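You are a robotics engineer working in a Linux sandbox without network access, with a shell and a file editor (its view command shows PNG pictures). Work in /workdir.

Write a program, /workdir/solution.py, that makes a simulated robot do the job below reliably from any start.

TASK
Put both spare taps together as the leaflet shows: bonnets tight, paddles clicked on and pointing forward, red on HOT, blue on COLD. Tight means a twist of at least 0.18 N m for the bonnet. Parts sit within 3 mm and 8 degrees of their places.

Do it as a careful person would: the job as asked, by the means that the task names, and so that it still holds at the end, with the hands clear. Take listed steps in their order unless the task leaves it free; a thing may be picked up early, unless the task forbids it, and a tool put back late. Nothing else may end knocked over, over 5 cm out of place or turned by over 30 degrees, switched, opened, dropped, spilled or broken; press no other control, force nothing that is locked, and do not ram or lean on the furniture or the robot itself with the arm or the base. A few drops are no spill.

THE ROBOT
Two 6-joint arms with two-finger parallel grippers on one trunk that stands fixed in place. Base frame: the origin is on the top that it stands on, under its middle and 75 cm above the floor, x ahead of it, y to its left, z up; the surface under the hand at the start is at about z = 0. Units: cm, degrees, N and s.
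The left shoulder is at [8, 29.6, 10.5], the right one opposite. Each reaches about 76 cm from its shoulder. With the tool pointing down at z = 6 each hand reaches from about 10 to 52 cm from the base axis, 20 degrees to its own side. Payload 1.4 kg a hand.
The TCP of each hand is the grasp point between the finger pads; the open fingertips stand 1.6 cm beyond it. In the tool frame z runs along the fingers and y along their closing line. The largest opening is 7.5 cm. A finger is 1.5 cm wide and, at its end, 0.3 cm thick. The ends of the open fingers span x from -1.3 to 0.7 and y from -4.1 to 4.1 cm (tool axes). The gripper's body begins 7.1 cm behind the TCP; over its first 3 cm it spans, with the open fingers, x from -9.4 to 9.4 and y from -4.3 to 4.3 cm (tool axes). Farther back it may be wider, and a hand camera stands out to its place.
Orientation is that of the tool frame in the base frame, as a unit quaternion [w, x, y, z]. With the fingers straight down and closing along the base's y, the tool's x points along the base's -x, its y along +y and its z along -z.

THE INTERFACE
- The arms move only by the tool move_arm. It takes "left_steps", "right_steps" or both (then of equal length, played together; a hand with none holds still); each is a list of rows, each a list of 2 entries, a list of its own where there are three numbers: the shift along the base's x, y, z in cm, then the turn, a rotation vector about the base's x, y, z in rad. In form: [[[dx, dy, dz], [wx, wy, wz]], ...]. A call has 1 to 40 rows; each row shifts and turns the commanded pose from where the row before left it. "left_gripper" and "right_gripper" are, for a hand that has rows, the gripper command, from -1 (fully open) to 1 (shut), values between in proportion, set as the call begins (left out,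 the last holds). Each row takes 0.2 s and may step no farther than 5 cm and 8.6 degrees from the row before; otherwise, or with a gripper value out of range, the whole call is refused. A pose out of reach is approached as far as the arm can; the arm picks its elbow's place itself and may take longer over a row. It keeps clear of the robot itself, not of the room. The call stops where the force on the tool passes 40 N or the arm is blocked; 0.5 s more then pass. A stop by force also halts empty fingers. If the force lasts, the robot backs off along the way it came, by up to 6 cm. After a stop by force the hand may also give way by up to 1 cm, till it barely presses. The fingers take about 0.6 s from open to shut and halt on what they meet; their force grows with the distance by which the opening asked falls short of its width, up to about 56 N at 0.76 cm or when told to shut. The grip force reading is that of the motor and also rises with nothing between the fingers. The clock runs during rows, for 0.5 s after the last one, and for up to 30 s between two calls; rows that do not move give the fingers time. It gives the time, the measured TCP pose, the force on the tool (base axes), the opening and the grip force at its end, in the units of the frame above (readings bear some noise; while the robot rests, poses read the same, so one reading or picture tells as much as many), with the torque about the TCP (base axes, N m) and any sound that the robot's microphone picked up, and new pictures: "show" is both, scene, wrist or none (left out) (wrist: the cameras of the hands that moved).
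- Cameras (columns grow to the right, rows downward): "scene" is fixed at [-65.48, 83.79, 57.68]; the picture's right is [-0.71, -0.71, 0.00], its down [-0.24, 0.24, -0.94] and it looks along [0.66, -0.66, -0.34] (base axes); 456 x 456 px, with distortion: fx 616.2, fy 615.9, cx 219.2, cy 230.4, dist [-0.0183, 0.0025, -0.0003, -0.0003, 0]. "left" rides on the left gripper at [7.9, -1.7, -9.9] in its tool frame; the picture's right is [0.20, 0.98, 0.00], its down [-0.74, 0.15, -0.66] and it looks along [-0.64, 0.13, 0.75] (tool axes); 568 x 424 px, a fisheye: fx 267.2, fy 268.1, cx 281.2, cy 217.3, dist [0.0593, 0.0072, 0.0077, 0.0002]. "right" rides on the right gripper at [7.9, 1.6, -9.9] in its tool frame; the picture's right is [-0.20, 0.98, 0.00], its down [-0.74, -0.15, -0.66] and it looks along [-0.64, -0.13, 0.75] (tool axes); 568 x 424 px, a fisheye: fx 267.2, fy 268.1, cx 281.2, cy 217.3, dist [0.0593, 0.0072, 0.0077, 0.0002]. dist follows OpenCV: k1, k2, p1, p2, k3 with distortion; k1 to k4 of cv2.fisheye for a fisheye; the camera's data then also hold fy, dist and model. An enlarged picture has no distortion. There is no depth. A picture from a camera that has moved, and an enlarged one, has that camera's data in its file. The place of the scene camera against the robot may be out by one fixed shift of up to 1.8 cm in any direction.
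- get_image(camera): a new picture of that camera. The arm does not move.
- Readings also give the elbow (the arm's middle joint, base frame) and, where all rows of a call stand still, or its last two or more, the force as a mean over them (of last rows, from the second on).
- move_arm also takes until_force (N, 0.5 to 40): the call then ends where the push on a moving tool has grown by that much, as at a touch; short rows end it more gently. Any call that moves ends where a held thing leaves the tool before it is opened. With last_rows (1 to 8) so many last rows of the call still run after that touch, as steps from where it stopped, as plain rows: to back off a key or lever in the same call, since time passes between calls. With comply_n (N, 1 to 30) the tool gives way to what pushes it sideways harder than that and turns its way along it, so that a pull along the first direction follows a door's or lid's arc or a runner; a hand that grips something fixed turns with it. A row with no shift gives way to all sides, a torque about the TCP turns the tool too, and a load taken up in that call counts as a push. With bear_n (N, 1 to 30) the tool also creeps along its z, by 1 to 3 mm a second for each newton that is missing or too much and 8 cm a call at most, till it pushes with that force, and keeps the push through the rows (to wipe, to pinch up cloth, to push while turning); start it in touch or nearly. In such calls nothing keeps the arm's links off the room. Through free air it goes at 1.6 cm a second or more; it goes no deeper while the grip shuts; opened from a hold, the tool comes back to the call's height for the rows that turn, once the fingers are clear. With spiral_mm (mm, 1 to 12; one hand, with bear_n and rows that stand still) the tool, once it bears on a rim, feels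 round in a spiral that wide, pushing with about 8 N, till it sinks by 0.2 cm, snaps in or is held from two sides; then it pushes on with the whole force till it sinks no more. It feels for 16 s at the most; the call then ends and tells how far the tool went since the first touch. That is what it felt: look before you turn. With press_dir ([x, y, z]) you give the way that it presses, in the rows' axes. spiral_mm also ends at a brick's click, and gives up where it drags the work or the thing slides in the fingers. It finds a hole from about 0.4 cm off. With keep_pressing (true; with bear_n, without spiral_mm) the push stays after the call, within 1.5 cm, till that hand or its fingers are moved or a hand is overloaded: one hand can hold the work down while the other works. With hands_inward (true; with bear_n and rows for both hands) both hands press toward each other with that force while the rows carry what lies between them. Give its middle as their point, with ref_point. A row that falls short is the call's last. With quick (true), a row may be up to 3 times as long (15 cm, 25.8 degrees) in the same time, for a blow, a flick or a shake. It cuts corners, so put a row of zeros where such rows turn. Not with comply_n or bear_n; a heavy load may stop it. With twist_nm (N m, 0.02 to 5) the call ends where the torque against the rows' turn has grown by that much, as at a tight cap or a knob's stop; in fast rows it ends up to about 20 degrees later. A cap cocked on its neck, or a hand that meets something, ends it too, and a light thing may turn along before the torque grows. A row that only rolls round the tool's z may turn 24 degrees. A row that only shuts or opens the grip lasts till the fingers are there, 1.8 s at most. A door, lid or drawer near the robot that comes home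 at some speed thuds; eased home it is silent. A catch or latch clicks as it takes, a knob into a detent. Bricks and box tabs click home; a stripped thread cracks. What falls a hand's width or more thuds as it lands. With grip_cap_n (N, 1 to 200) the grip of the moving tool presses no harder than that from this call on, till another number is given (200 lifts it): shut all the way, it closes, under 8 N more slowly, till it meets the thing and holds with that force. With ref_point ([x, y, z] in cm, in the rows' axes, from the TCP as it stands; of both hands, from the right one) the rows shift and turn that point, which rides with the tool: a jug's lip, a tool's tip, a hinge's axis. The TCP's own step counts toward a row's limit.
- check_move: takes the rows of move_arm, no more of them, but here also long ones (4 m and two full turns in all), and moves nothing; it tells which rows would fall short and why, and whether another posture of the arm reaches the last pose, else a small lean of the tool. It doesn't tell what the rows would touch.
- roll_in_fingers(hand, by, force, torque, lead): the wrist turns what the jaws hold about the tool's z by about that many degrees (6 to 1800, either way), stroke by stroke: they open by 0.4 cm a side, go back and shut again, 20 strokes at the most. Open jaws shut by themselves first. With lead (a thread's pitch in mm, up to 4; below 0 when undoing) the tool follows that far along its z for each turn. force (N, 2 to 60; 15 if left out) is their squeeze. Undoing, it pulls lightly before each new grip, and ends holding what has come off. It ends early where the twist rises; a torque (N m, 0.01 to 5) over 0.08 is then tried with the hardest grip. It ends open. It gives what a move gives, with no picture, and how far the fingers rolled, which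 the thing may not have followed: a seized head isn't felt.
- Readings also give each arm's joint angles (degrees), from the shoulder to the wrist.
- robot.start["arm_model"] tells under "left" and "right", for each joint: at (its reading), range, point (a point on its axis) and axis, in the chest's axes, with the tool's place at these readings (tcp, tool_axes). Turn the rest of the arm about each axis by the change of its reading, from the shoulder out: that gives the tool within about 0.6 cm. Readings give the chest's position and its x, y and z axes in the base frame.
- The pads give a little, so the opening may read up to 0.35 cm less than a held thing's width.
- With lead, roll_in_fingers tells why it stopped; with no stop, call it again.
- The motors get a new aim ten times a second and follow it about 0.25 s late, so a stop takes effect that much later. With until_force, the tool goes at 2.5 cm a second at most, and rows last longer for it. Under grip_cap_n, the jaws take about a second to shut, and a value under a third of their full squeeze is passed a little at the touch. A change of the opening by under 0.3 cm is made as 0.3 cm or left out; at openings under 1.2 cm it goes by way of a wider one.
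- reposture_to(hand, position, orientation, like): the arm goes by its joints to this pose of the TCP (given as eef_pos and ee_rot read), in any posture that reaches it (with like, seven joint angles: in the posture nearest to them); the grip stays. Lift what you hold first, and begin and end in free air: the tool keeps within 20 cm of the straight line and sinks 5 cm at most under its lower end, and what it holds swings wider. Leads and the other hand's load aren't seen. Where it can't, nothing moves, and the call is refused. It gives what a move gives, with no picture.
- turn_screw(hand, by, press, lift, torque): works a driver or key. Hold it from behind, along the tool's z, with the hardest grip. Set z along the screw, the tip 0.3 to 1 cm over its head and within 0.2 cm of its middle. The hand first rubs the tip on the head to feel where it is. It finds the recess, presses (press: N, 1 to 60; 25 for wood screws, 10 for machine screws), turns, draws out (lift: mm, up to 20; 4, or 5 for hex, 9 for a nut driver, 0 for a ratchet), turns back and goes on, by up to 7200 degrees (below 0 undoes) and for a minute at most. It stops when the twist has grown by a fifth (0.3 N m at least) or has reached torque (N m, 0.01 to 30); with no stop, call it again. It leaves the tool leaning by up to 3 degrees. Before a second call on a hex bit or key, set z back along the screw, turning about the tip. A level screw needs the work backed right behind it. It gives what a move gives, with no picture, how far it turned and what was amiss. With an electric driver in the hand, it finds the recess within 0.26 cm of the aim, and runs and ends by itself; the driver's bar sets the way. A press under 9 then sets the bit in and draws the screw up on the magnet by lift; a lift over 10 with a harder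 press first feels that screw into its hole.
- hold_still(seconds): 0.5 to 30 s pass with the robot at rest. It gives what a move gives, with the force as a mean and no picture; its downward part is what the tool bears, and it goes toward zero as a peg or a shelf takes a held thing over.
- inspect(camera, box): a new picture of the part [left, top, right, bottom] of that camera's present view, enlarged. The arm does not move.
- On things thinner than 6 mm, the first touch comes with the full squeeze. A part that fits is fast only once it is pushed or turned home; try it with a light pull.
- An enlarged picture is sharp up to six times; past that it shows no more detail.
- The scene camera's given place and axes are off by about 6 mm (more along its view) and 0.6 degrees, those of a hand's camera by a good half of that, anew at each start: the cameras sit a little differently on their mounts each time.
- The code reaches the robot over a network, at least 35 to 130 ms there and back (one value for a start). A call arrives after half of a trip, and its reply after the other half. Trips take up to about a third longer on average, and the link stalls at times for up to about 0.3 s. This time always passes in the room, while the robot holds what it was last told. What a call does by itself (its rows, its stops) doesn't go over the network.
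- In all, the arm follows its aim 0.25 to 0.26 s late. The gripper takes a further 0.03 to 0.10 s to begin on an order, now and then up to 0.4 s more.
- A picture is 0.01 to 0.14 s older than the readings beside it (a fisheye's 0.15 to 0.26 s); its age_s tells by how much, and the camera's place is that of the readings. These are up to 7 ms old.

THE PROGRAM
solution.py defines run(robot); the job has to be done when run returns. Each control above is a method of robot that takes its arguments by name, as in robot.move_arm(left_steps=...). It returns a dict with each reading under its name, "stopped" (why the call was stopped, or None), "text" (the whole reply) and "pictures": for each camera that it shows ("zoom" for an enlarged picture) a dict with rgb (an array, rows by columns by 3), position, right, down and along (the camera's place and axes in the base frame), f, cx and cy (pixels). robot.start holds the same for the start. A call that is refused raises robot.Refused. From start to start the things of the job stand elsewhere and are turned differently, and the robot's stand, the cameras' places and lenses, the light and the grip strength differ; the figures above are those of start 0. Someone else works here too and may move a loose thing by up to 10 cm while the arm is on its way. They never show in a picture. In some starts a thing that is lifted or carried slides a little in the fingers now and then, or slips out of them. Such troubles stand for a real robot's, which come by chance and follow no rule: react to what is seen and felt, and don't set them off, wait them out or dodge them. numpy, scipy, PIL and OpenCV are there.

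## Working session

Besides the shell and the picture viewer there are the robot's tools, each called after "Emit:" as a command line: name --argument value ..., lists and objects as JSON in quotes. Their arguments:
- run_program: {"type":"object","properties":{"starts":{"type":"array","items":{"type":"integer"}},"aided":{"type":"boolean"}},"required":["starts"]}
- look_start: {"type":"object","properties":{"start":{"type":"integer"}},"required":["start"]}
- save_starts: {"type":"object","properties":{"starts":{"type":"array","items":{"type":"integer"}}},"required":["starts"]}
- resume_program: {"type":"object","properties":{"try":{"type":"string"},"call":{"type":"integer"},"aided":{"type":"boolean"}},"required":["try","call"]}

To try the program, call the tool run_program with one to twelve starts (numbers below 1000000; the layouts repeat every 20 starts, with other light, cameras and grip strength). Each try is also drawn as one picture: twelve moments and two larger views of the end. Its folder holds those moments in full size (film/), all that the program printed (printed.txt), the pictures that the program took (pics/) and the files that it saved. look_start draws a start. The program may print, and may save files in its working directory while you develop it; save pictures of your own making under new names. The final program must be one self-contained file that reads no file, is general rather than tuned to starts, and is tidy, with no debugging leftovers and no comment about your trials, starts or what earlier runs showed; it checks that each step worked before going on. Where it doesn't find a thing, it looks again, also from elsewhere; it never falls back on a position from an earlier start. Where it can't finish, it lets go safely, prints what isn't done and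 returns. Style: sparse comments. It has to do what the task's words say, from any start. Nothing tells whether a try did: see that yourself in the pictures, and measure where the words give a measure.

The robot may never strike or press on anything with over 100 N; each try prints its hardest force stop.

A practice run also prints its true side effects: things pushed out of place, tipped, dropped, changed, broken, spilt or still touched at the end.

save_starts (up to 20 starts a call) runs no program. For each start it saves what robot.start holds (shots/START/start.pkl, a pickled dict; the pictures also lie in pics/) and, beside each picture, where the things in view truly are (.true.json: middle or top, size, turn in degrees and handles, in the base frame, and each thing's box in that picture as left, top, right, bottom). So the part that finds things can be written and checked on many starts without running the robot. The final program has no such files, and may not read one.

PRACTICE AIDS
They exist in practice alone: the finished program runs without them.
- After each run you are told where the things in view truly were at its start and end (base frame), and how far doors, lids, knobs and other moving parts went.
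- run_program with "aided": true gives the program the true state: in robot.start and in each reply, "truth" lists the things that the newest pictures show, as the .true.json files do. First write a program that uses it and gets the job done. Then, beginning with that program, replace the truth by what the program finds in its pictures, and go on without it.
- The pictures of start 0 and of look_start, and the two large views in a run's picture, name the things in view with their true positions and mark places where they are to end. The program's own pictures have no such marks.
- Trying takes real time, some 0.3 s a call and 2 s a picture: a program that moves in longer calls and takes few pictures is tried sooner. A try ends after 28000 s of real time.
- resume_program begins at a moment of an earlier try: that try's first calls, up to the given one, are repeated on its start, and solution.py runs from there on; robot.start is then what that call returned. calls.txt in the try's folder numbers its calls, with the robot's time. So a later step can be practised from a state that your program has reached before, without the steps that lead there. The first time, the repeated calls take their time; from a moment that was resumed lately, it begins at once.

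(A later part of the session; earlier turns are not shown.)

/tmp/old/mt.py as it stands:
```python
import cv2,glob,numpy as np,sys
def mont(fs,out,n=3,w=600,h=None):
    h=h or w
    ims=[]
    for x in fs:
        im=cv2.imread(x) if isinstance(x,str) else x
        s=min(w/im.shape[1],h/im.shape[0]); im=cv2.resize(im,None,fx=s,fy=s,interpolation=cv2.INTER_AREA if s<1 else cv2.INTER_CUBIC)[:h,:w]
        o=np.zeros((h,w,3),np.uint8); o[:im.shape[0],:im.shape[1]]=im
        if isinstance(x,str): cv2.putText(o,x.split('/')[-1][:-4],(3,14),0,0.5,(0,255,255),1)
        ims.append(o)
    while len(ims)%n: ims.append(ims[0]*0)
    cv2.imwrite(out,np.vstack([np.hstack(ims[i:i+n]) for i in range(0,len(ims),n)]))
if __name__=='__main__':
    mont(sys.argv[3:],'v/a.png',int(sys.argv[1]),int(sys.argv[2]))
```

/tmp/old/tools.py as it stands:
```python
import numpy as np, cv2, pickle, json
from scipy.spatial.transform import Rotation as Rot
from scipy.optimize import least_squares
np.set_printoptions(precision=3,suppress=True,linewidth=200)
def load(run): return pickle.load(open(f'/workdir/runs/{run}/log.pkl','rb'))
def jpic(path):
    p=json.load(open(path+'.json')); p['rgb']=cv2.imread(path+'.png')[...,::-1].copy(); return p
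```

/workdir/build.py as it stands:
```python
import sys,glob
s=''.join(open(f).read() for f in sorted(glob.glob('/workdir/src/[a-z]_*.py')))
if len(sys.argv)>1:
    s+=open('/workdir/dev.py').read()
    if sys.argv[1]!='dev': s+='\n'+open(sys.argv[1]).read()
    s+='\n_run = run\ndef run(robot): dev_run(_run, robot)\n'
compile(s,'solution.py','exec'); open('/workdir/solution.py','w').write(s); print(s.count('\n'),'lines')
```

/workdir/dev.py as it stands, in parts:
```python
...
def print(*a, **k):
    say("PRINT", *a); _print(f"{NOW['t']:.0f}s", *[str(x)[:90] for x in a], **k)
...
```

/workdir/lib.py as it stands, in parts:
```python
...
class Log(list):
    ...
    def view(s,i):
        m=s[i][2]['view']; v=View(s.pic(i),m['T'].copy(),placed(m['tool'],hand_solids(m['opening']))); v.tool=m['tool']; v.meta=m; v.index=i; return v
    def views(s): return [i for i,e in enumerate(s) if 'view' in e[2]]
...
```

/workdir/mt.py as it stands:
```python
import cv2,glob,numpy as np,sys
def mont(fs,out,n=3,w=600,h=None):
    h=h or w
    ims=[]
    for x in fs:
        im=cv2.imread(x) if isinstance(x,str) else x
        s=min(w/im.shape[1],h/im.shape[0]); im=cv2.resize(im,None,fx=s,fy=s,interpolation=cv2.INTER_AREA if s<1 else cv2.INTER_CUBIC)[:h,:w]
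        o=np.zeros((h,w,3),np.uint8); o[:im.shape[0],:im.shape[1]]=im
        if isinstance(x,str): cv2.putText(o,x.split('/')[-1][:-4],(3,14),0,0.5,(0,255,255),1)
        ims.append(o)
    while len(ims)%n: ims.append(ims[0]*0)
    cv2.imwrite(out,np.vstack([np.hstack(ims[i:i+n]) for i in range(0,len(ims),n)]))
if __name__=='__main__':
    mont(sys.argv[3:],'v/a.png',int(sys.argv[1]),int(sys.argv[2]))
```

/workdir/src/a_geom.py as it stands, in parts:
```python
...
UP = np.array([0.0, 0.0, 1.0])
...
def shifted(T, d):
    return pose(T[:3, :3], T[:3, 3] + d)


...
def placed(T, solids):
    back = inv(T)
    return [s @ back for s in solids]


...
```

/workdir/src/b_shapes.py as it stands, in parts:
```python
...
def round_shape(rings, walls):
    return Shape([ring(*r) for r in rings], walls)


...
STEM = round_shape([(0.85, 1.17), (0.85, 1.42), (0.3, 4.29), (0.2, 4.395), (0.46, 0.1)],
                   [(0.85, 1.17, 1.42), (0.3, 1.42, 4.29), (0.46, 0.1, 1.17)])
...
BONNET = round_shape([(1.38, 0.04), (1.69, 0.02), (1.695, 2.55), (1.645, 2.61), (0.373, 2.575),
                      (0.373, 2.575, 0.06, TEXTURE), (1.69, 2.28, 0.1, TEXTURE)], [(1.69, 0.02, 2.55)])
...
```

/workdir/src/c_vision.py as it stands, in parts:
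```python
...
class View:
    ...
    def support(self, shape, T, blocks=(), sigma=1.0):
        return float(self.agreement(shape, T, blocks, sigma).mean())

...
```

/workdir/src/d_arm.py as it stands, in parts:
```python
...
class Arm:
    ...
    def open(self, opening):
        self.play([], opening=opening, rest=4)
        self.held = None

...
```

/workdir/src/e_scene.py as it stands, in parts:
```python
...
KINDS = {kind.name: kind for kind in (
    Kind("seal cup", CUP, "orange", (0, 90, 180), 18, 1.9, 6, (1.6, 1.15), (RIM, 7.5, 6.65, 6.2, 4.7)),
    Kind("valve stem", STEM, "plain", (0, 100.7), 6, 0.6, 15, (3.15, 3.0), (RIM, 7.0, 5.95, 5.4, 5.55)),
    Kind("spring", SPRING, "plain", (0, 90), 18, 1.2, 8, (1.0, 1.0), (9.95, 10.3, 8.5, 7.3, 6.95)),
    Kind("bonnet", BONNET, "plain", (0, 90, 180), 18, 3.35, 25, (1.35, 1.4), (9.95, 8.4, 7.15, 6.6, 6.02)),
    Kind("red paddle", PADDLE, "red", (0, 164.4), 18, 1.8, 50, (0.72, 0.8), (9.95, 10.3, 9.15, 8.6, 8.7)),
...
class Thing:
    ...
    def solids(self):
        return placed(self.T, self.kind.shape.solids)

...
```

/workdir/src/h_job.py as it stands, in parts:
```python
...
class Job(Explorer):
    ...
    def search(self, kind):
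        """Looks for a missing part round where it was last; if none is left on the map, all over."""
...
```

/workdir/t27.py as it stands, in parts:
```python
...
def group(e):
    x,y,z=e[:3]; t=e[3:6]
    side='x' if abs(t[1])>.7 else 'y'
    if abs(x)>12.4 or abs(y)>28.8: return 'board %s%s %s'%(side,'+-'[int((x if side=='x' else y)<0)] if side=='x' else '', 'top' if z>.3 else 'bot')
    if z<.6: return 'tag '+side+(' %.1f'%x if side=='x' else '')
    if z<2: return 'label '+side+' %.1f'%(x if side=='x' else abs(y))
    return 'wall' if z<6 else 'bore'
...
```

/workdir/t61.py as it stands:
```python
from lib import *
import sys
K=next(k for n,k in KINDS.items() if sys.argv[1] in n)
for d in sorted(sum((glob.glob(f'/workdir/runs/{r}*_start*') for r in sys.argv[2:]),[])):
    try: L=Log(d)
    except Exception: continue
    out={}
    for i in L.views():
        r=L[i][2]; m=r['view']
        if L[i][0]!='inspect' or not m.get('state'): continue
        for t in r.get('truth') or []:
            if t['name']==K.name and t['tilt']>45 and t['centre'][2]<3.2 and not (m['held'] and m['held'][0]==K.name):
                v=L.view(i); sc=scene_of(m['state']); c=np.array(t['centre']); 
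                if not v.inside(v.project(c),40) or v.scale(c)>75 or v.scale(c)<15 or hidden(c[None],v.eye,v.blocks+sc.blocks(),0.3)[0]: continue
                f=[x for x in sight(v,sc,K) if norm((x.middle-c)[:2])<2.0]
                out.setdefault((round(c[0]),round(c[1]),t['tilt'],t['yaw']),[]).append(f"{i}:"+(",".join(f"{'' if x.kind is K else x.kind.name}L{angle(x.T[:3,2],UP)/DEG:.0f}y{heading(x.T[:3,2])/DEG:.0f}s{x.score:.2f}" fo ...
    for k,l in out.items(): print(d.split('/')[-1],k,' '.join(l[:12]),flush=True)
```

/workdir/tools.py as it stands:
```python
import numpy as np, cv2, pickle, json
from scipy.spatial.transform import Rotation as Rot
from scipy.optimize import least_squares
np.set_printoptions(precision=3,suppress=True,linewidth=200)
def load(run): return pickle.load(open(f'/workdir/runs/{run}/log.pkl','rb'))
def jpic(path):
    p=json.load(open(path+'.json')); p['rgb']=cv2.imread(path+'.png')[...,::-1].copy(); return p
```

```bash
cd /workdir && (timeout 550 python3 t13.py > /tmp/t13.txt 2>&1 &) ; timeout 300 python3 t61.py bonnet 025_start270 026 2>&1 | cut -c1-260; cat t37.py | head -30; sleep 45; cat /tmp/t13.txt | cut -c1-420 | grep -o "bonn.*; red\|FP.*"; df -h /workdir | tail -1; du -sh runs
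```

```text
026_start270 (35, -10, 180, -26.0) 19:L180y142s0.73 20:L180y-144s0.77
026_start270 (19, -11, 90, -120.0) 38:L90y150s0.78
026_start270 (28, -15, 180, -89.0) 58:L180y17s0.79
026_start270 (24, -13, 90, -121.0) 86:L90y-31s0.81 89:L90y-32s0.92
from lib import *
import sys,types,time
np.set_printoptions(precision=1,suppress=True,linewidth=200)
def tr(L,i):
    t=L[i][2].get('truth') or []
    if isinstance(t,dict): t=sum((v['things'] if isinstance(v,dict) else v for v in t.values()),[])
    return t
E={}; t0=time.time()
for run in sys.argv[2:]:
  L=Log(run); TR=truths(L); hy=TR['tap holder'][0]['centre']; held=None; tap=None; prev=None
  for i in L.views():
    m=L[i][2]['view']; d=dict(m['drawn'])
    if not m['held']: held=None; tap=None; prev=(i,m,d); continue
    k=m['held'][0]; K=KINDS[k]
    if k not in d or len([1 for n,_ in m['drawn'] if n!='tap'])>1 or norm((inv(m['tool'])@d[k])[:3,3])>6: continue
    v=L.view(i); sc=scene_of(m['state']); lifted=held is not None; blocks=()
    if not lifted:
        H=m['held'][1].copy()
        if k in prev[2]: p=apply(inv(v.tool)@prev[2][k],K.middle)-apply(H,K.middle); H=shifted(H,p*[1,0,1])
        held=Thing(K,H)
    name='HOT' if (v.tool[1,3]>sc.holder[1,3]) else 'COLD'
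    inmouth='tap' not in d and tap is not None and norm((d[k]-tap)[:2,3])<1
    if inmouth: blocks=sc.mouth(name,tap)
    arm=types.SimpleNamespace(pose=v.tool,held=held,opening=m['opening'])
    ok=find_held(v,arm,lifted,blocks); T=v.tool@held.T; mid=apply(T,K.middle)
    if 'tap' in d:
        tap=find_tap(v,sc,name,shifted(d['tap'],-d['tap'][2,3]*UP),placed(T,K.shape.solids))
        if tap is None: print(run,i,'no tap'); continue
    elif not inmouth:
        tap=None
/dev/vda        252G   11G   71G  14% /
9.0G	runs
```

```bash
cd /workdir && sleep 50; cat /tmp/t13.txt | cut -c1-460 | grep -o "bonn.*; red\|FP.*"; python3 build.py dev
```

```text
bonn 0.75/47 0.77/66 0.83/80 0.84/82; bonn 0.82/78 0.74/59 0.82/81; red
FP 
bonn 0.85/89; bonn 0.83/75 0.85/84 0.86/80 0.86/46 0.86/87 0.87/84; red
FP spring0.32/9L0
bonn 0.77/52 0.83/77; bonn 0.81/77 0.81/78 0.81/77 0.77/69; red
FP 
bonn 0.80/73 0.75/66; bonn 0.78/71 0.74/51 0.65/36 0.71/56; red
FP 
bonn 0.69/56 0.69/58 0.73/64 0.69/51; bonn 0.84/54 0.84/86 0.82/73; red
FP 
bonn 0.84/85 0.82/74e0.7; bonn 0.83/49 0.86/84 0.82/73 0.85/86; red
FP 
2231 lines
```

```bash
cd /workdir && cat > t71.py <<'E'
from lib import *
import sys
K=KINDS['bonnet']; old=round_shape([(1.38, 0.02), (1.69, 0.02), (1.695, 2.55), (1.645, 2.61), (0.373, 2.575)], [(1.69, 0.02, 2.55)])
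for d in sorted(glob.glob('runs/025*'))+sorted(glob.glob('runs/024*')):
    L=Log('/workdir/'+d); o={'held':[],'tap':[],'rest':[]}
    for i in L.views():
        m=L[i][2]['view']
        for n,T in m['drawn']:
            if n=='bonnet' and L[i][0]=='inspect' and not ('270' in d and i>338):
                v=L.view(i); bl=placed(shifted(T,-.6*UP),STEM.solids[1:2]) if T[2,3]>5.5 and T[2,3]<7.2 else []
                o['held' if m['held'] else 'tap' if T[2,3]>5 else 'rest'].append((v.support(old,T,bl,1.5),v.support(BONNET,T,bl,1.5)))
    print(d[5:],' '.join(f"{k} min {np.min(l,0).round(2)} mean {np.mean(l,0).round(2)}" for k,l in o.items() if l),flush=True)
E
timeout 500 python3 t71.py
```

```text
025_start263 held min [0.8  0.73] mean [0.84 0.79] tap min [0.66 0.62] mean [0.74 0.71] rest min [0.82 0.79] mean [0.89 0.86]
025_start265 held min [0.63 0.57] mean [0.76 0.68] tap min [0.52 0.49] mean [0.71 0.67] rest min [-0. -0.] mean [0.8  0.77]
025_start267 held min [0.7  0.63] mean [0.8  0.74] tap min [0.53 0.5 ] mean [0.75 0.72] rest min [0.6  0.45] mean [0.84 0.8 ]
025_start269 held min [0.75 0.72] mean [0.8  0.75] tap min [0.49 0.46] mean [0.63 0.59] rest min [0.55 0.49] mean [0.84 0.81]
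025_start270 held min [0.76 0.68] mean [0.78 0.71] tap min [0.66 0.64] mean [0.7  0.67] rest min [0.72 0.67] mean [0.83 0.79]
025_start272 held min [0.82 0.77] mean [0.86 0.82] tap min [0.64 0.61] mean [0.73 0.71] rest min [0.83 0.79] mean [0.89 0.86]
025_start274 held min [0.79 0.78] mean [0.86 0.83] tap min [0.65 0.62] mean [0.73 0.69] rest min [0.57 0.58] mean [0.85 0.83]
025_start275 held min [0.79 0.78] mean [0.83 0.8 ] tap min [0.62 0.59] mean [0.72 0.68] rest min [0.79 0.74] mean [0.84 0.82]
025_start277 held min [0.83 0.8 ] mean [0.87 0.85] tap min [0.65 0.64] mean [0.73 0.72] rest min [0.85 0.81] mean [0.91 0.89]
025_start278 held min [0.68 0.61] mean [0.73 0.68] tap min [0.63 0.62] mean [0.72 0.69] rest min [0.77 0.73] mean [0.84 0.79]
024_start235 held min [0.59 0.42] mean [0.83 0.78] tap min [0.61 0.6 ] mean [0.71 0.68] rest min [0.79 0.75] mean [0.87 0.85]
024_start239 held min [0.78 0.74] mean [0.83 0.79] tap min [0.67 0.66] mean [0.74 0.72] rest min [0.84 0.78] mean [0.89 0.86]
024_start240 held min [0.74 0.66] mean [0.8  0.74] tap min [0.64 0.62] mean [0.73 0.7 ] rest min [0.63 0.6 ] mean [0.85 0.81]
024_start241 held min [0.68 0.62] mean [0.79 0.73] tap min [0.53 0.53] mean [0.67 0.65] rest min [0.6  0.55] mean [0.81 0.78]
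024_start242 held min [0.74 0.68] mean [0.8  0.73] tap min [0.58 0.58] mean [0.72 0.7 ] rest min [-0.03 -0.02] mean [0.83 0.8 ]
024_start252 held min [0.77 0.73] mean [0.81 0.76] tap min [0.53 0.5 ] mean [0.64 0.6 ] rest min [0.77 0.77] mean [0.86 0.83]
024_start254 held min [0.78 0.78] mean [0.83 0.81] tap min [0.53 0.51] mean [0.7  0.67] rest min [0.8  0.75] mean [0.86 0.84]
024_start258 held min [0.69 0.67] mean [0.76 0.72] tap min [0.54 0.56] mean [0.67 0.66] rest min [0.83 0.78] mean [0.88 0.84]
```

```bash
cd /workdir && cat > t72.py <<'E'
import glob,re,collections
o=collections.defaultdict(list)
for d in sorted(glob.glob('runs/02[3-6]*')):
    kind=None
    for l in open(d+'/trace.txt'):
        m=re.search(r"insist fit \['(.*)'\]",l)
        if m: kind=m.group(1)
        m=re.search(r"on_tap \d+ \(array.*\), ([\d.]+), 'lean",l)
        if m: o[kind].append(float(m.group(1)))
        if re.search(r"on_tap \d+ None",l): o[kind].append(0)
for k,l in o.items(): print(k,len(l),sorted(l)[:12],sorted(l)[len(l)//2])
E
python3 t72.py
```

```text
seal cup 80 [0, 0, 0, 0, 0, 0, 0, 0, 0, 0, 0, 0.72] 0.84
valve stem 53 [0.74, 0.79, 0.8, 0.81, 0.81, 0.81, 0.81, 0.82, 0.82, 0.82, 0.82, 0.83] 0.85
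spring 53 [0, 0.46, 0.48, 0.52, 0.53, 0.54, 0.55, 0.55, 0.56, 0.56, 0.58, 0.58] 0.64
bonnet 59 [0.53, 0.53, 0.53, 0.54, 0.55, 0.56, 0.56, 0.59, 0.59, 0.68, 0.7, 0.73] 0.82
red paddle 27 [0, 0, 0.85, 0.86, 0.87, 0.87, 0.87, 0.88, 0.89, 0.89, 0.9, 0.9] 0.9
blue paddle 28 [0, 0, 0, 0.8, 0.82, 0.85, 0.85, 0.85, 0.85, 0.86, 0.86, 0.86] 0.87
```

Emit:
run_program --starts '[280,281,282,284,286,288,291,292,293,294,296,299]' --aided true

```text
start 280: the program ran to its end; ended at 901 s after 480 calls; force stops 0; side effects: none; picture: runs/027_start280/film.png
truly, at the start (base frame, cm): seal cup middle [18.1, -0.6, 1.5], turned 68.0 degrees; valve stem middle [17.2, 34.0, 2.2], turned -167.0 degrees; spring middle [26.6, 31.7, 0.6], turned -180.0 degrees; seal cup middle [24.5, -17.3, 1.5], turned 142.0 degrees; valve stem middle [16.6, -15.8, 2.7], turned -138.0 degrees; spring middle [17.8, 3.2, 1.2], turned 103.0 degrees; bonnet middle [33.1, 17.1, 1.8], turned 162.0 degrees; red paddle middle [30.0, -22.1, 1.3], turned -12.0 degrees; bonnet middle [30.0, -13.0, 1.8], turned -90.0 degrees; blue paddle middle [32.2, 28.6, 1.3], turned 77.0 degrees; leaflet middle [53.0, -31.2, 13.3], turned -90.0 degrees; blue cold water paddle middle [45.0, 34.8, 20.0], turned to -0.0 degrees (shut 0.0, open 20.0); tap holder middle [28.5, 2.0, 3.8], turned -90.0 degrees; tap kit board middle [28.5, 2.0, 0.7], turned -90.0 degrees; drip tray grille middle [48.2, 40.2, 2.8], turned -92.0 degrees; red hot water paddle middle [45.4, 45.1, 20.0], turned to -0.0 degrees (shut 0.0, open 20.0)
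truly, at the end (base frame, cm): valve stem middle [28.3, -3.0, 7.7], turned -143.0 degrees; bonnet middle [28.3, 7.0, 7.3], turned 33.0 degrees; red paddle middle [26.3, 7.0, 9.5], turned -90.0 degrees; bonnet middle [28.3, -3.0, 7.3], turned -114.0 degrees; blue paddle middle [26.2, -3.0, 9.5], turned -90.0 degrees; blue cold water paddle middle [45.0, 34.8, 20.0], turned to -0.0 degrees (shut 0.0, open 20.0); red hot water paddle middle [45.4, 45.1, 20.0], turned to -0.0 degrees (shut 0.0, open 20.0); drip tray grille middle [48.2, 40.2, 2.8], turned -92.0 degrees; drip tray middle [48.2, 40.2, 1.9], turned -92.0 degrees; dispenser plug middle [37.0, -62.5, 18.0], turned 180.0 degrees; leaflet middle [53.0, -31.2, 13.3], turned -90.0 degrees; water dispenser middle [59.0, 39.7, 19.3], turned -92.0 degrees; tap holder middle [28.5, 2.0, 3.8], turned -90.0 degrees; tap kit board middle [28.5, 2.0, 0.7], turned -90.0 degrees; grey and yellow cloth middle [57.3, 12.3, 1.1], its own corners [[49.1, 19.0, 0.3], [44.2, 19.5, 0.3], [55.0, 22.8, 0.3], [48.2, 15.5, 0.8]], 32% lying open
truly, parts that move: blue cold water paddle turns from 0 (shut) to 20 (open) degrees: -0 at the start, -0 to -0 on the way, -0 at the end; red hot water paddle turns from 0 (shut) to 20 (open) degrees: -0 at the start, -0 to -0 on the way, -0 at the end
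112s the seal cup did not go onto the HOT tap; trying again
225s the valve stem did not go onto the HOT tap; trying again
901s both taps are put together
901s real 2412 cpu 191 calls 480

start 281: the program ran to its end; ended at 757 s after 452 calls; force stops 0; side effects: none; picture: runs/027_start281/film.png
truly, at the start (base frame, cm): seal cup middle [17.9, 10.1, 1.5], turned 33.0 degrees; valve stem middle [15.5, 22.0, 2.2], turned -56.0 degrees; spring middle [25.2, 22.7, 1.2], turned -24.0 degrees; seal cup middle [17.1, -15.4, 1.5], turned 72.0 degrees; valve stem middle [20.3, -9.2, 2.7], turned 86.0 degrees; spring middle [18.7, 5.1, 1.2], turned 0.0 degrees; bonnet middle [30.0, 17.0, 1.8], turned -90.0 degrees; red paddle middle [26.2, -24.1, 1.3], turned 62.0 degrees; bonnet middle [32.9, -14.3, 1.8], turned 103.0 degrees; blue paddle middle [29.6, 31.8, 1.1], turned -109.0 degrees; blue cold water paddle middle [45.0, 34.8, 20.0], turned to -0.0 degrees (shut 0.0, open 20.0); leaflet middle [59.9, -22.1, 13.3], turned -95.0 degrees; tap holder middle [28.5, 2.0, 3.8], turned -90.0 degrees; tap kit board middle [28.5, 2.0, 0.7], turned -90.0 degrees; drip tray grille middle [48.2, 40.2, 2.8], turned -92.0 degrees; red hot water paddle middle [45.4, 45.1, 20.0], turned to -0.0 degrees (shut 0.0, open 20.0)
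truly, at the end (base frame, cm): valve stem middle [28.3, -3.0, 7.7], turned 79.0 degrees; bonnet middle [28.3, 7.0, 7.3], turned 145.0 degrees; red paddle middle [26.2, 7.0, 9.5], turned -90.0 degrees; bonnet middle [28.3, -3.0, 7.3], turned 87.0 degrees; blue paddle middle [26.2, -3.0, 9.5], turned -89.0 degrees; blue cold water paddle middle [45.0, 34.8, 20.0], turned to -0.0 degrees (shut 0.0, open 20.0); red hot water paddle middle [45.4, 45.1, 20.0], turned to -0.0 degrees (shut 0.0, open 20.0); drip tray grille middle [48.2, 40.2, 2.8], turned -92.0 degrees; dispenser plug middle [37.0, -62.5, 18.0], turned 180.0 degrees; drip tray middle [48.2, 40.2, 1.9], turned -92.0 degrees; water dispenser middle [59.0, 39.7, 19.3], turned -92.0 degrees; leaflet middle [59.9, -22.1, 13.3], turned -95.0 degrees; tap holder middle [28.5, 2.0, 3.8], turned -90.0 degrees; tap kit board middle [28.5, 2.0, 0.7], turned -90.0 degrees; bottle seat middle [61.3, 39.6, 35.3], turned -92.0 degrees; grey and yellow cloth middle [57.3, 12.3, 1.1], its own corners [[49.1, 19.0, 0.3], [44.2, 19.5, 0.3], [55.0, 22.8, 0.3], [48.2, 15.5, 0.8]], 32% lying open
truly, parts that move: blue cold water paddle turns from 0 (shut) to 20 (open) degrees: -0 at the start, -0 to -0 on the way, -0 at the end; red hot water paddle turns from 0 (shut) to 20 (open) degrees: -0 at the start, -0 to -0 on the way, -0 at the end
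735s the blue paddle did not go onto the COLD tap; trying again
757s both taps are put together
757s real 1973 cpu 100 calls 452

start 282: the program ran to its end; ended at 976 s after 541 calls; force stops 0; side effects: none; picture: runs/027_start282/film.png
truly, at the start (base frame, cm): seal cup middle [19.8, 2.9, 1.5], turned -84.0 degrees; valve stem middle [16.9, 24.3, 2.2], turned 155.0 degrees; spring middle [19.1, 18.8, 1.2], turned -95.0 degrees; seal cup middle [33.1, -33.8, 1.5], turned 33.0 degrees; valve stem middle [26.6, -33.7, 2.7], turned 8.0 degrees; bonnet middle [29.4, 9.5, 1.8], turned -63.0 degrees; red paddle middle [19.3, -9.5, 1.3], turned -146.0 degrees; bonnet middle [30.9, -26.4, 1.8], turned 119.0 degrees; blue paddle middle [33.7, 21.0, 1.1], turned 179.0 degrees; red hot water paddle middle [45.4, 35.1, 20.0], turned to -0.0 degrees (shut 0.0, open 20.0); leaflet middle [57.7, -34.6, 13.3], turned -89.0 degrees; blue cold water paddle middle [45.0, 24.8, 20.0], turned to -0.0 degrees (shut 0.0, open 20.0); drip tray grille middle [48.2, 30.2, 2.8], turned -92.0 degrees; drip tray middle [48.2, 30.2, 1.9], turned -92.0 degrees; tap holder middle [28.5, -8.0, 3.8], turned -90.0 degrees; tap kit board middle [28.5, -8.0, 0.7], turned -90.0 degrees
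truly, at the end (base frame, cm): bonnet middle [28.3, -3.0, 7.3], turned -123.0 degrees; red paddle middle [26.2, -3.0, 9.5], turned -90.0 degrees; bonnet middle [28.3, -13.0, 7.3], turned 127.0 degrees; blue paddle middle [26.2, -13.0, 9.5], turned -90.0 degrees; red hot water paddle middle [45.4, 35.1, 20.0], turned to -0.0 degrees (shut 0.0, open 20.0); blue cold water paddle middle [45.0, 24.8, 20.0], turned to -0.0 degrees (shut 0.0, open 20.0); drip tray grille middle [48.2, 30.2, 2.8], turned -92.0 degrees; drip tray middle [48.2, 30.2, 1.9], turned -92.0 degrees; leaflet middle [57.7, -34.6, 13.3], turned -89.0 degrees; tap holder middle [28.5, -8.0, 3.8], turned -90.0 degrees; tap kit board middle [28.5, -8.0, 0.7], turned -90.0 degrees; dispenser plug middle [37.0, -72.5, 18.0], turned 180.0 degrees; water dispenser middle [59.0, 29.7, 19.3], turned -92.0 degrees; bottle seat middle [61.3, 29.6, 35.3], turned -92.0 degrees
truly, parts that move: red hot water paddle turns from 0 (shut) to 20 (open) degrees: -0 at the start, -0 to -0 on the way, -0 at the end; blue cold water paddle turns from 0 (shut) to 20 (open) degrees: -0 at the start, -0 to -0 on the way, -0 at the end
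186s stopped in row 6 (left hand): the held thing left the tool; trying again
371s stopped in row 15 (left hand): the held thing left the tool; trying again
976s both taps are put together
976s real 2443 cpu 187 calls 541

start 284: the program ran to its end; ended at 851 s after 497 calls; force stops 0; side effects: none; picture: runs/027_start284/film.png
truly, at the start (base frame, cm): seal cup middle [18.0, 3.0, 1.5], turned 77.0 degrees; valve stem middle [18.3, 25.9, 2.2], turned 88.0 degrees; spring middle [16.9, 14.2, 1.2], turned -64.0 degrees; seal cup middle [25.9, -23.4, 1.5], turned 179.0 degrees; valve stem middle [19.3, -14.5, 2.7], turned 178.0 degrees; spring middle [22.0, -29.0, 1.2], turned -23.0 degrees; bonnet middle [30.9, 9.9, 1.8], turned -85.0 degrees; red paddle middle [32.0, -32.1, 1.3], turned -175.0 degrees; bonnet middle [30.0, -23.0, 1.8], turned -90.0 degrees; blue paddle middle [29.7, 21.7, 1.2], turned -113.0 degrees; leaflet middle [55.6, -30.6, 13.3], turned -99.0 degrees; blue cold water paddle middle [45.0, 24.8, 20.0], turned to -0.0 degrees (shut 0.0, open 20.0); drip tray grille middle [48.2, 30.2, 2.8], turned -92.0 degrees; drip tray middle [48.2, 30.2, 1.9], turned -92.0 degrees; tap holder middle [28.5, -8.0, 3.8], turned -90.0 degrees; tap kit board middle [28.5, -8.0, 0.7], turned -90.0 degrees
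truly, at the end (base frame, cm): valve stem middle [28.2, -13.0, 7.7], turned 165.0 degrees; bonnet middle [28.2, -3.0, 7.3], turned 144.0 degrees; red paddle middle [26.2, -3.0, 9.5], turned -90.0 degrees; bonnet middle [28.3, -13.0, 7.3], turned -107.0 degrees; blue paddle middle [26.2, -13.0, 9.5], turned -90.0 degrees; red hot water paddle middle [45.4, 35.1, 20.0], turned to -0.0 degrees (shut 0.0, open 20.0); blue cold water paddle middle [45.0, 24.8, 20.0], turned to -0.0 degrees (shut 0.0, open 20.0); drip tray grille middle [48.2, 30.2, 2.8], turned -92.0 degrees; drip tray middle [48.2, 30.2, 1.9], turned -92.0 degrees; leaflet middle [55.6, -30.6, 13.3], turned -99.0 degrees; tap holder middle [28.4, -8.0, 3.8], turned -90.0 degrees; tap kit board middle [28.5, -8.0, 0.7], turned -90.0 degrees; dispenser plug middle [37.0, -72.5, 18.0], turned 180.0 degrees; water dispenser middle [59.0, 29.7, 19.3], turned -92.0 degrees
truly, parts that move: blue cold water paddle turns from 0 (shut) to 20 (open) degrees: -0 at the start, -0 to -0 on the way, -0 at the end; red hot water paddle turns from 0 (shut) to 20 (open) degrees: -0 at the start, -0 to -0 on the way, -0 at the end
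211s the valve stem did not go onto the HOT tap; trying again
851s both taps are put together
851s real 2181 cpu 125 calls 497

start 286: the program ran to its end; ended at 838 s after 510 calls; force stops 0; side effects: none; picture: runs/027_start286/film.png
truly, at the start (base frame, cm): seal cup middle [19.8, 9.3, 1.5], turned 76.0 degrees; valve stem middle [21.7, 26.1, 2.2], turned 73.0 degrees; spring middle [16.5, 16.2, 1.2], turned 38.0 degrees; seal cup middle [18.0, -8.7, 1.5], turned -136.0 degrees; valve stem middle [18.1, -21.7, 2.7], turned -40.0 degrees; spring middle [24.3, -24.5, 1.2], turned 42.0 degrees; bonnet middle [30.2, 9.2, 1.8], turned 28.0 degrees; red paddle middle [19.7, -30.5, 1.3], turned -90.0 degrees; bonnet middle [33.0, -26.1, 1.8], turned -118.0 degrees; blue paddle middle [26.0, 28.9, 0.8], turned 0.0 degrees; red hot water paddle middle [45.4, 35.1, 20.0], turned to -0.0 degrees (shut 0.0, open 20.0); leaflet middle [61.0, -30.2, 13.3], turned -91.0 degrees; blue cold water paddle middle [45.0, 24.8, 20.0], turned to -0.0 degrees (shut 0.0, open 20.0); drip tray grille middle [48.2, 30.2, 2.8], turned -92.0 degrees; drip tray middle [48.2, 30.2, 1.9], turned -92.0 degrees; tap holder middle [28.5, -8.0, 3.8], turned -90.0 degrees
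truly, at the end (base frame, cm): valve stem middle [28.2, -13.0, 7.7], turned -23.0 degrees; bonnet middle [28.3, -3.0, 7.3], turned -10.0 degrees; red paddle middle [26.2, -3.0, 9.5], turned -90.0 degrees; bonnet middle [28.3, -13.0, 7.3], turned -114.0 degrees; blue paddle middle [26.2, -13.0, 9.5], turned -90.0 degrees; red hot water paddle middle [45.4, 35.1, 20.0], turned to -0.0 degrees (shut 0.0, open 20.0); blue cold water paddle middle [45.0, 24.8, 20.0], turned to -0.0 degrees (shut 0.0, open 20.0); drip tray grille middle [48.2, 30.2, 2.8], turned -92.0 degrees; drip tray middle [48.2, 30.2, 1.9], turned -92.0 degrees; tap holder middle [28.5, -8.0, 3.8], turned -90.0 degrees; tap kit board middle [28.5, -8.0, 0.7], turned -90.0 degrees; dispenser plug middle [37.0, -72.5, 18.0], turned 180.0 degrees; leaflet middle [61.0, -30.2, 13.3], turned -91.0 degrees; water dispenser middle [59.0, 29.7, 19.3], turned -92.0 degrees; bottle seat middle [61.3, 29.6, 35.3], turned -92.0 degrees
truly, parts that move: red hot water paddle turns from 0 (shut) to 20 (open) degrees: -0 at the start, -0 to -0 on the way, -0 at the end; blue cold water paddle turns from 0 (shut) to 20 (open) degrees: -0 at the start, -0 to -0 on the way, -0 at the end
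100s the seal cup did not go onto the COLD tap; trying again
146s the seal cup did not go onto the HOT tap; trying again
838s both taps are put together
838s real 2125 cpu 128 calls 510

start 288: the program ran to its end; ended at 798 s after 455 calls; force stops 0; side effects: none; picture: runs/027_start288/film.png
truly, at the start (base frame, cm): seal cup middle [27.7, -21.7, 1.5], turned -60.0 degrees; valve stem middle [22.1, 16.3, 2.7], turned 92.0 degrees; spring middle [24.0, 20.5, 1.2], turned 38.0 degrees; seal cup middle [22.8, -25.1, 1.5], turned -54.0 degrees; valve stem middle [25.5, -29.7, 2.7], turned 167.0 degrees; bonnet middle [32.5, 9.6, 1.8], turned -35.0 degrees; red paddle middle [19.2, -14.6, 1.3], turned -169.0 degrees; bonnet middle [31.9, -24.7, 1.8], turned -178.0 degrees; blue paddle middle [30.3, 20.3, 1.0], turned -22.0 degrees; leaflet middle [55.5, -35.2, 13.3], turned -88.0 degrees; red hot water paddle middle [45.4, 35.1, 20.0], turned to -0.0 degrees (shut 0.0, open 20.0); blue cold water paddle middle [45.0, 24.8, 20.0], turned to -0.0 degrees (shut 0.0, open 20.0); drip tray grille middle [48.2, 30.2, 2.8], turned -92.0 degrees; drip tray middle [48.2, 30.2, 1.9], turned -92.0 degrees; tap holder middle [28.5, -8.0, 3.8], turned -90.0 degrees; tap kit board middle [28.5, -8.0, 0.7], turned -90.0 degrees
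truly, at the end (base frame, cm): valve stem middle [28.2, -13.0, 7.7], turned -161.0 degrees; bonnet middle [28.3, -3.0, 7.3], turned -147.0 degrees; red paddle middle [26.2, -3.0, 9.5], turned -90.0 degrees; bonnet middle [28.3, -13.0, 7.3], turned 122.0 degrees; blue paddle middle [26.2, -13.0, 9.5], turned -90.0 degrees; red hot water paddle middle [45.4, 35.1, 20.0], turned to -0.0 degrees (shut 0.0, open 20.0); blue cold water paddle middle [45.0, 24.8, 20.0], turned to -0.0 degrees (shut 0.0, open 20.0); drip tray grille middle [48.2, 30.2, 2.8], turned -92.0 degrees; drip tray middle [48.2, 30.2, 1.9], turned -92.0 degrees; leaflet middle [55.5, -35.2, 13.3], turned -88.0 degrees; tap holder middle [28.5, -8.0, 3.8], turned -90.0 degrees; tap kit board middle [28.5, -8.0, 0.7], turned -90.0 degrees; dispenser plug middle [37.0, -72.5, 18.0], turned 180.0 degrees; water dispenser middle [59.0, 29.7, 19.3], turned -92.0 degrees; bottle seat middle [61.3, 29.6, 35.3], turned -92.0 degrees
truly, parts that move: red hot water paddle turns from 0 (shut) to 20 (open) degrees: -0 at the start, -0 to -0 on the way, -0 at the end; blue cold water paddle turns from 0 (shut) to 20 (open) degrees: -0 at the start, -0 to -0 on the way, -0 at the end
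126s the seal cup did not go onto the HOT tap; trying again
798s both taps are put together
798s real 2093 cpu 130 calls 455

start 291: the program ran to its end; ended at 858 s after 593 calls; force stops 0; side effects: none; picture: runs/027_start291/film.png
truly, at the start (base frame, cm): seal cup middle [17.6, -15.4, 1.5], turned -33.0 degrees; valve stem middle [17.1, 29.9, 2.7], turned -101.0 degrees; spring middle [32.3, 26.3, 1.2], turned -89.0 degrees; seal cup middle [24.3, -23.3, 1.5], turned 38.0 degrees; valve stem middle [31.1, -23.1, 2.7], turned 13.0 degrees; spring middle [19.8, -9.3, 1.2], turned -85.0 degrees; bonnet middle [34.0, 18.3, 1.8], turned 162.0 degrees; red paddle middle [18.9, -22.8, 1.3], turned 3.0 degrees; bonnet middle [30.0, -13.0, 1.8], turned -90.0 degrees; blue paddle middle [26.2, 25.8, 1.3], turned -81.0 degrees; blue cold water paddle middle [45.0, 34.8, 20.0], turned to -0.0 degrees (shut 0.0, open 20.0); leaflet middle [57.6, -21.8, 13.3], turned -78.0 degrees; tap holder middle [28.5, 2.0, 3.8], turned -90.0 degrees; tap kit board middle [28.5, 2.0, 0.7], turned -90.0 degrees; drip tray grille middle [48.2, 40.2, 2.8], turned -92.0 degrees; red hot water paddle middle [45.4, 45.1, 20.0], turned to -0.0 degrees (shut 0.0, open 20.0)
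truly, at the end (base frame, cm): valve stem middle [28.2, -3.0, 7.7], turned 45.0 degrees; bonnet middle [28.3, 7.0, 7.3], turned 117.0 degrees; red paddle middle [26.2, 7.0, 9.5], turned -90.0 degrees; bonnet middle [28.2, -3.0, 7.3], turned 166.0 degrees; blue paddle middle [26.2, -3.0, 9.5], turned -90.0 degrees; blue cold water paddle middle [45.0, 34.8, 20.0], turned to -0.0 degrees (shut 0.0, open 20.0); red hot water paddle middle [45.4, 45.1, 20.0], turned to -0.0 degrees (shut 0.0, open 20.0); drip tray grille middle [48.2, 40.2, 2.8], turned -92.0 degrees; dispenser plug middle [37.0, -62.5, 18.0], turned 180.0 degrees; drip tray middle [48.2, 40.2, 1.9], turned -92.0 degrees; leaflet middle [57.6, -21.8, 13.3], turned -78.0 degrees; water dispenser middle [59.0, 39.7, 19.3], turned -92.0 degrees; tap holder middle [28.5, 2.0, 3.8], turned -90.0 degrees; tap kit board middle [28.5, 2.0, 0.7], turned -90.0 degrees; grey and yellow cloth middle [57.3, 12.3, 1.1], its own corners [[49.1, 19.0, 0.3], [44.2, 19.5, 0.3], [55.0, 22.8, 0.3], [48.2, 15.5, 0.8]], 32% lying open
truly, parts that move: blue cold water paddle turns from 0 (shut) to 20 (open) degrees: -0 at the start, -0 to -0 on the way, -0 at the end; red hot water paddle turns from 0 (shut) to 20 (open) degrees: -0 at the start, -0 to -0 on the way, -0 at the end
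156s the seal cup did not go onto the HOT tap; trying again
357s the spring did not go onto the COLD tap; trying again
372s the spring did not go onto the COLD tap; trying again
858s both taps are put together
858s real 2203 cpu 124 calls 593

start 292: the program ran to its end; ended at 823 s after 463 calls; force stops 0; side effects: none; picture: runs/027_start292/film.png
truly, at the start (base frame, cm): seal cup middle [18.4, 4.2, 1.5], turned -118.0 degrees; valve stem middle [24.9, 21.1, 2.2], turned 129.0 degrees; spring middle [38.8, 20.3, 0.7], turned 19.0 degrees; seal cup middle [19.5, -38.4, 1.5], turned -20.0 degrees; valve stem middle [23.7, -34.0, 2.7], turned -59.0 degrees; spring middle [25.7, -30.6, 1.2], turned -128.0 degrees; bonnet middle [29.0, 2.7, 1.8], turned -73.0 degrees; red paddle middle [29.4, -37.6, 1.3], turned 28.0 degrees; bonnet middle [31.8, -28.0, 1.8], turned 1.0 degrees; blue paddle middle [25.6, 11.5, 1.3], turned -172.0 degrees; red hot water paddle middle [45.4, 30.1, 20.0], turned to -0.0 degrees (shut 0.0, open 20.0); leaflet middle [55.7, -44.5, 13.3], turned -94.0 degrees; tap holder middle [28.5, -13.0, 3.8], turned -90.0 degrees; tap kit board middle [28.5, -13.0, 0.7], turned -90.0 degrees; blue cold water paddle middle [45.0, 19.8, 20.0], turned to -0.0 degrees (shut 0.0, open 20.0); drip tray grille middle [48.2, 25.2, 2.8], turned -92.0 degrees
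truly, at the end (base frame, cm): bonnet middle [28.2, -18.0, 7.3], turned -120.0 degrees; red paddle middle [26.2, -8.0, 9.5], turned -90.0 degrees; bonnet middle [28.3, -8.0, 7.3], turned -66.0 degrees; blue paddle middle [26.2, -18.0, 9.5], turned -90.0 degrees; red hot water paddle middle [45.4, 30.1, 20.0], turned to -0.0 degrees (shut 0.0, open 20.0); blue cold water paddle middle [45.0, 19.8, 20.0], turned to -0.0 degrees (shut 0.0, open 20.0); tap holder middle [28.5, -13.0, 3.8], turned -90.0 degrees; tap kit board middle [28.5, -13.0, 0.7], turned -90.0 degrees; drip tray grille middle [48.2, 25.2, 2.8], turned -92.0 degrees; drip tray middle [48.2, 25.2, 1.9], turned -92.0 degrees; leaflet middle [55.7, -44.5, 13.3], turned -94.0 degrees; heat sink middle [29.0, 30.5, -19.2], turned -90.0 degrees; insulating frame middle [41.5, 34.5, -19.6], turned -90.0 degrees; water dispenser middle [59.0, 24.7, 19.3], turned -92.0 degrees; dispenser plug middle [37.0, -77.5, 18.0], turned 180.0 degrees; bottle seat middle [61.3, 24.6, 35.3], turned -92.0 degrees
truly, parts that move: red hot water paddle turns from 0 (shut) to 20 (open) degrees: -0 at the start, -0 to -0 on the way, -0 at the end; blue cold water paddle turns from 0 (shut) to 20 (open) degrees: -0 at the start, -0 to -0 on the way, -0 at the end
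823s both taps are put together
823s real 2120 cpu 128 calls 463

start 293: the program ran to its end; ended at 812 s after 442 calls; force stops 0; side effects: none; picture: runs/027_start293/film.png
truly, at the start (base frame, cm): seal cup middle [19.0, -3.7, 1.5], turned 78.0 degrees; valve stem middle [17.1, 12.9, 2.7], turned 21.0 degrees; spring middle [26.8, 13.6, 1.2], turned 76.0 degrees; seal cup middle [25.5, 5.9, 1.5], turned -72.0 degrees; valve stem middle [22.6, -29.1, 2.7], turned -26.0 degrees; bonnet middle [33.0, 7.2, 1.8], turned 104.0 degrees; red paddle middle [27.6, -30.0, 1.3], turned 21.0 degrees; bonnet middle [30.0, -23.0, 1.8], turned -90.0 degrees; blue paddle middle [30.2, 19.3, 1.2], turned -172.0 degrees; red hot water paddle middle [45.4, 35.1, 20.0], turned to -0.0 degrees (shut 0.0, open 20.0); leaflet middle [59.1, -33.6, 13.3], turned -90.0 degrees; blue cold water paddle middle [45.0, 24.8, 20.0], turned to -0.0 degrees (shut 0.0, open 20.0); drip tray grille middle [48.2, 30.2, 2.8], turned -92.0 degrees; drip tray middle [48.2, 30.2, 1.9], turned -92.0 degrees; tap holder middle [28.5, -8.0, 3.8], turned -90.0 degrees; tap kit board middle [28.5, -8.0, 0.7], turned -90.0 degrees
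truly, at the end (base frame, cm): valve stem middle [28.3, -13.0, 7.7], turned 18.0 degrees; bonnet middle [28.3, -3.0, 7.3], turned 42.0 degrees; red paddle middle [26.3, -3.0, 9.5], turned -90.0 degrees; bonnet middle [28.3, -13.0, 7.3], turned -145.0 degrees; blue paddle middle [26.2, -13.0, 9.5], turned -90.0 degrees; red hot water paddle middle [45.4, 35.1, 20.0], turned to -0.0 degrees (shut 0.0, open 20.0); blue cold water paddle middle [45.0, 24.8, 20.0], turned to -0.0 degrees (shut 0.0, open 20.0); drip tray grille middle [48.2, 30.2, 2.8], turned -92.0 degrees; drip tray middle [48.2, 30.2, 1.9], turned -92.0 degrees; tap holder middle [28.5, -8.0, 3.8], turned -90.0 degrees; leaflet middle [59.1, -33.6, 13.3], turned -90.0 degrees; tap kit board middle [28.5, -8.0, 0.7], turned -90.0 degrees; dispenser plug middle [37.0, -72.5, 18.0], turned 180.0 degrees; water dispenser middle [59.0, 29.7, 19.3], turned -92.0 degrees; bottle seat middle [61.3, 29.6, 35.3], turned -92.0 degrees
truly, parts that move: red hot water paddle turns from 0 (shut) to 20 (open) degrees: -0 at the start, -0 to -0 on the way, -0 at the end; blue cold water paddle turns from 0 (shut) to 20 (open) degrees: -0 at the start, -0 to -0 on the way, -0 at the end
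483s the right arm fell short; trying again
487s the right arm fell short; trying again
491s the right arm fell short; trying again
812s both taps are put together
812s real 2027 cpu 104 calls 442

start 294: the program ran to its end; ended at 730 s after 442 calls; force stops 0; side effects: none; picture: runs/027_start294/film.png
truly, at the start (base frame, cm): seal cup middle [19.7, -17.2, 1.5], turned -107.0 degrees; valve stem middle [25.8, 14.9, 2.2], turned -102.0 degrees; spring middle [27.1, 2.8, 1.2], turned -124.0 degrees; seal cup middle [20.8, -27.3, 1.5], turned 13.0 degrees; valve stem middle [24.5, -42.0, 2.7], turned 57.0 degrees; spring middle [17.1, -46.5, 1.2], turned -69.0 degrees; bonnet middle [30.0, -8.0, 1.8], turned -90.0 degrees; red paddle middle [31.5, -46.5, 1.3], turned -90.0 degrees; bonnet middle [34.2, -40.6, 1.8], turned 81.0 degrees; blue paddle middle [17.5, 9.4, 0.8], turned 93.0 degrees; tap holder middle [28.5, -23.0, 3.8], turned -90.0 degrees; tap kit board middle [28.5, -23.0, 0.7], turned -90.0 degrees; red hot water paddle middle [45.4, 20.1, 20.0], turned to -0.0 degrees (shut 0.0, open 20.0); drip tray grille middle [48.2, 15.2, 2.8], turned -92.0 degrees; blue cold water paddle middle [45.0, 9.8, 20.0], turned to -0.0 degrees (shut 0.0, open 20.0); drip tray middle [48.2, 15.2, 1.9], turned -92.0 degrees
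truly, at the end (base frame, cm): seal cup middle [28.3, -18.0, 5.7], turned -136.0 degrees; valve stem middle [28.3, -28.0, 7.7], turned -165.0 degrees; spring middle [28.2, -18.1, 7.6], turned -151.0 degrees; seal cup middle [28.3, -28.0, 5.7], turned -12.0 degrees; valve stem middle [28.3, -18.0, 7.7], turned 120.0 degrees; spring middle [28.1, -28.0, 7.6], turned -8.0 degrees; bonnet middle [28.2, -28.0, 7.3], turned 176.0 degrees; red paddle middle [26.2, -18.0, 9.5], turned -90.0 degrees; bonnet middle [28.3, -18.0, 7.3], turned 104.0 degrees; blue paddle middle [26.2, -28.0, 9.5], turned -90.0 degrees; tap holder middle [28.5, -23.0, 3.8], turned -90.0 degrees; tap kit board middle [28.5, -23.0, 0.7], turned -90.0 degrees; red hot water paddle middle [45.4, 20.1, 20.0], turned to -0.0 degrees (shut 0.0, open 20.0); leaflet middle [56.1, -52.7, 13.3], turned -101.0 degrees; drip tray grille middle [48.2, 15.2, 2.8], turned -92.0 degrees; blue cold water paddle middle [45.0, 9.8, 20.0], turned to -0.0 degrees (shut 0.0, open 20.0)
truly, parts that move: red hot water paddle turns from 0 (shut) to 20 (open) degrees: -0 at the start, -0 to -0 on the way, -0 at the end; blue cold water paddle turns from 0 (shut) to 20 (open) degrees: -0 at the start, -0 to -0 on the way, -0 at the end
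82s the seal cup is not where it was; trying again
136s the seal cup did not go onto the COLD tap; trying again
648s stopped in row 9 (right hand): the held thing left the tool; trying again
730s both taps are put together
730s real 1903 cpu 98 calls 442

start 296: the program ran to its end; ended at 747 s after 423 calls; force stops 0; side effects: none; picture: runs/027_start296/film.png
truly, at the start (base frame, cm): seal cup middle [16.8, 2.3, 1.5], turned 32.0 degrees; valve stem middle [26.8, 28.2, 2.7], turned 63.0 degrees; spring middle [34.5, 29.1, 1.2], turned -84.0 degrees; seal cup middle [18.6, -6.6, 1.5], turned -126.0 degrees; valve stem middle [18.8, -23.2, 2.7], turned -164.0 degrees; spring middle [17.5, -14.7, 1.2], turned -128.0 degrees; bonnet middle [28.5, 15.6, 1.8], turned 41.0 degrees; red paddle middle [27.1, -19.3, 1.3], turned -17.0 degrees; bonnet middle [31.4, -12.3, 1.8], turned -57.0 degrees; blue paddle middle [20.6, 33.4, 1.1], turned -154.0 degrees; leaflet middle [57.4, -21.4, 13.3], turned -82.0 degrees; blue cold water paddle middle [45.0, 34.8, 20.0], turned to -0.0 degrees (shut 0.0, open 20.0); tap holder middle [28.5, 2.0, 3.8], turned -90.0 degrees; tap kit board middle [28.5, 2.0, 0.7], turned -90.0 degrees; drip tray grille middle [48.2, 40.2, 2.8], turned -92.0 degrees; red hot water paddle middle [45.4, 45.1, 20.0], turned to -0.0 degrees (shut 0.0, open 20.0)
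truly, at the end (base frame, cm): valve stem middle [28.3, -3.0, 7.7], turned -133.0 degrees; bonnet middle [28.3, 7.0, 7.3], turned -62.0 degrees; red paddle middle [26.3, 7.0, 9.5], turned -90.0 degrees; bonnet middle [28.3, -3.0, 7.3], turned -32.0 degrees; blue paddle middle [26.2, -3.0, 9.5], turned -90.0 degrees; blue cold water paddle middle [45.0, 34.8, 20.0], turned to -0.0 degrees (shut 0.0, open 20.0); red hot water paddle middle [45.4, 45.1, 20.0], turned to -0.0 degrees (shut 0.0, open 20.0); dispenser plug middle [37.0, -62.5, 18.0], turned 180.0 degrees; drip tray grille middle [48.2, 40.2, 2.8], turned -92.0 degrees; drip tray middle [48.2, 40.2, 1.9], turned -92.0 degrees; leaflet middle [57.4, -21.4, 13.3], turned -82.0 degrees; water dispenser middle [59.0, 39.7, 19.3], turned -92.0 degrees; tap holder middle [28.5, 2.0, 3.8], turned -90.0 degrees; tap kit board middle [28.5, 2.0, 0.7], turned -90.0 degrees; grey and yellow cloth middle [57.3, 12.3, 1.1], its own corners [[49.1, 19.0, 0.3], [44.2, 19.5, 0.3], [55.0, 22.8, 0.3], [48.2, 15.5, 0.8]], 32% lying open
truly, parts that move: blue cold water paddle turns from 0 (shut) to 20 (open) degrees: -0 at the start, -0 to -0 on the way, -0 at the end; red hot water paddle turns from 0 (shut) to 20 (open) degrees: -0 at the start, -0 to -0 on the way, -0 at the end
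262s the left arm finds no clear way; trying again
747s both taps are put together
747s real 2045 cpu 109 calls 423

start 299: the program ran to its end; ended at 907 s after 520 calls; force stops 0; side effects: none; picture: runs/027_start299/film.png
truly, at the start (base frame, cm): seal cup middle [20.6, -6.7, 1.5], turned -96.0 degrees; valve stem middle [32.5, 14.9, 2.7], turned 77.0 degrees; spring middle [18.4, 14.9, 1.2], turned 125.0 degrees; seal cup middle [16.6, -2.3, 1.5], turned -66.0 degrees; valve stem middle [20.9, -2.8, 2.7], turned 150.0 degrees; spring middle [17.4, -33.2, 1.2], turned -7.0 degrees; bonnet middle [32.4, 10.5, 1.8], turned -90.0 degrees; red paddle middle [29.5, -32.8, 1.3], turned 168.0 degrees; bonnet middle [33.1, -21.8, 1.8], turned -134.0 degrees; blue paddle middle [15.4, 24.6, 0.8], turned 160.0 degrees; leaflet middle [55.1, -29.1, 13.3], turned -82.0 degrees; blue cold water paddle middle [45.0, 24.8, 20.0], turned to -0.0 degrees (shut 0.0, open 20.0); drip tray grille middle [48.2, 30.2, 2.8], turned -92.0 degrees; drip tray middle [48.2, 30.2, 1.9], turned -92.0 degrees; tap holder middle [28.5, -8.0, 3.8], turned -90.0 degrees; tap kit board middle [28.5, -8.0, 0.7], turned -90.0 degrees
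truly, at the end (base frame, cm): valve stem middle [28.2, -13.0, 7.7], turned 123.0 degrees; bonnet middle [28.3, -3.0, 7.3], turned -130.0 degrees; red paddle middle [26.2, -3.0, 9.5], turned -89.0 degrees; bonnet middle [28.3, -13.0, 7.3], turned -154.0 degrees; blue paddle middle [26.2, -13.0, 9.5], turned -90.0 degrees; red hot water paddle middle [45.4, 35.1, 20.0], turned to -0.0 degrees (shut 0.0, open 20.0); blue cold water paddle middle [45.0, 24.8, 20.0], turned to -0.0 degrees (shut 0.0, open 20.0); drip tray grille middle [48.2, 30.2, 2.8], turned -92.0 degrees; drip tray middle [48.2, 30.2, 1.9], turned -92.0 degrees; leaflet middle [55.1, -29.1, 13.3], turned -82.0 degrees; tap holder middle [28.5, -8.0, 3.8], turned -90.0 degrees; tap kit board middle [28.5, -8.0, 0.7], turned -90.0 degrees; dispenser plug middle [37.0, -72.5, 18.0], turned 180.0 degrees; water dispenser middle [59.0, 29.7, 19.3], turned -92.0 degrees; bottle seat middle [61.3, 29.6, 35.3], turned -92.0 degrees
truly, parts that move: blue cold water paddle turns from 0 (shut) to 20 (open) degrees: -0 at the start, -0 to -0 on the way, -0 at the end; red hot water paddle turns from 0 (shut) to 20 (open) degrees: -0 at the start, -0 to -0 on the way, -0 at the end
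93s stopped in row 6 (right hand): the held thing left the tool; trying again
181s the seal cup did not go onto the HOT tap; trying again
198s the seal cup did not go onto the HOT tap; trying again
212s the seal cup did not go onto the HOT tap; trying again
849s stopped in row 23 (left hand): the held thing left the tool; trying again
907s both taps are put together
907s real 2311 cpu 128 calls 520
```

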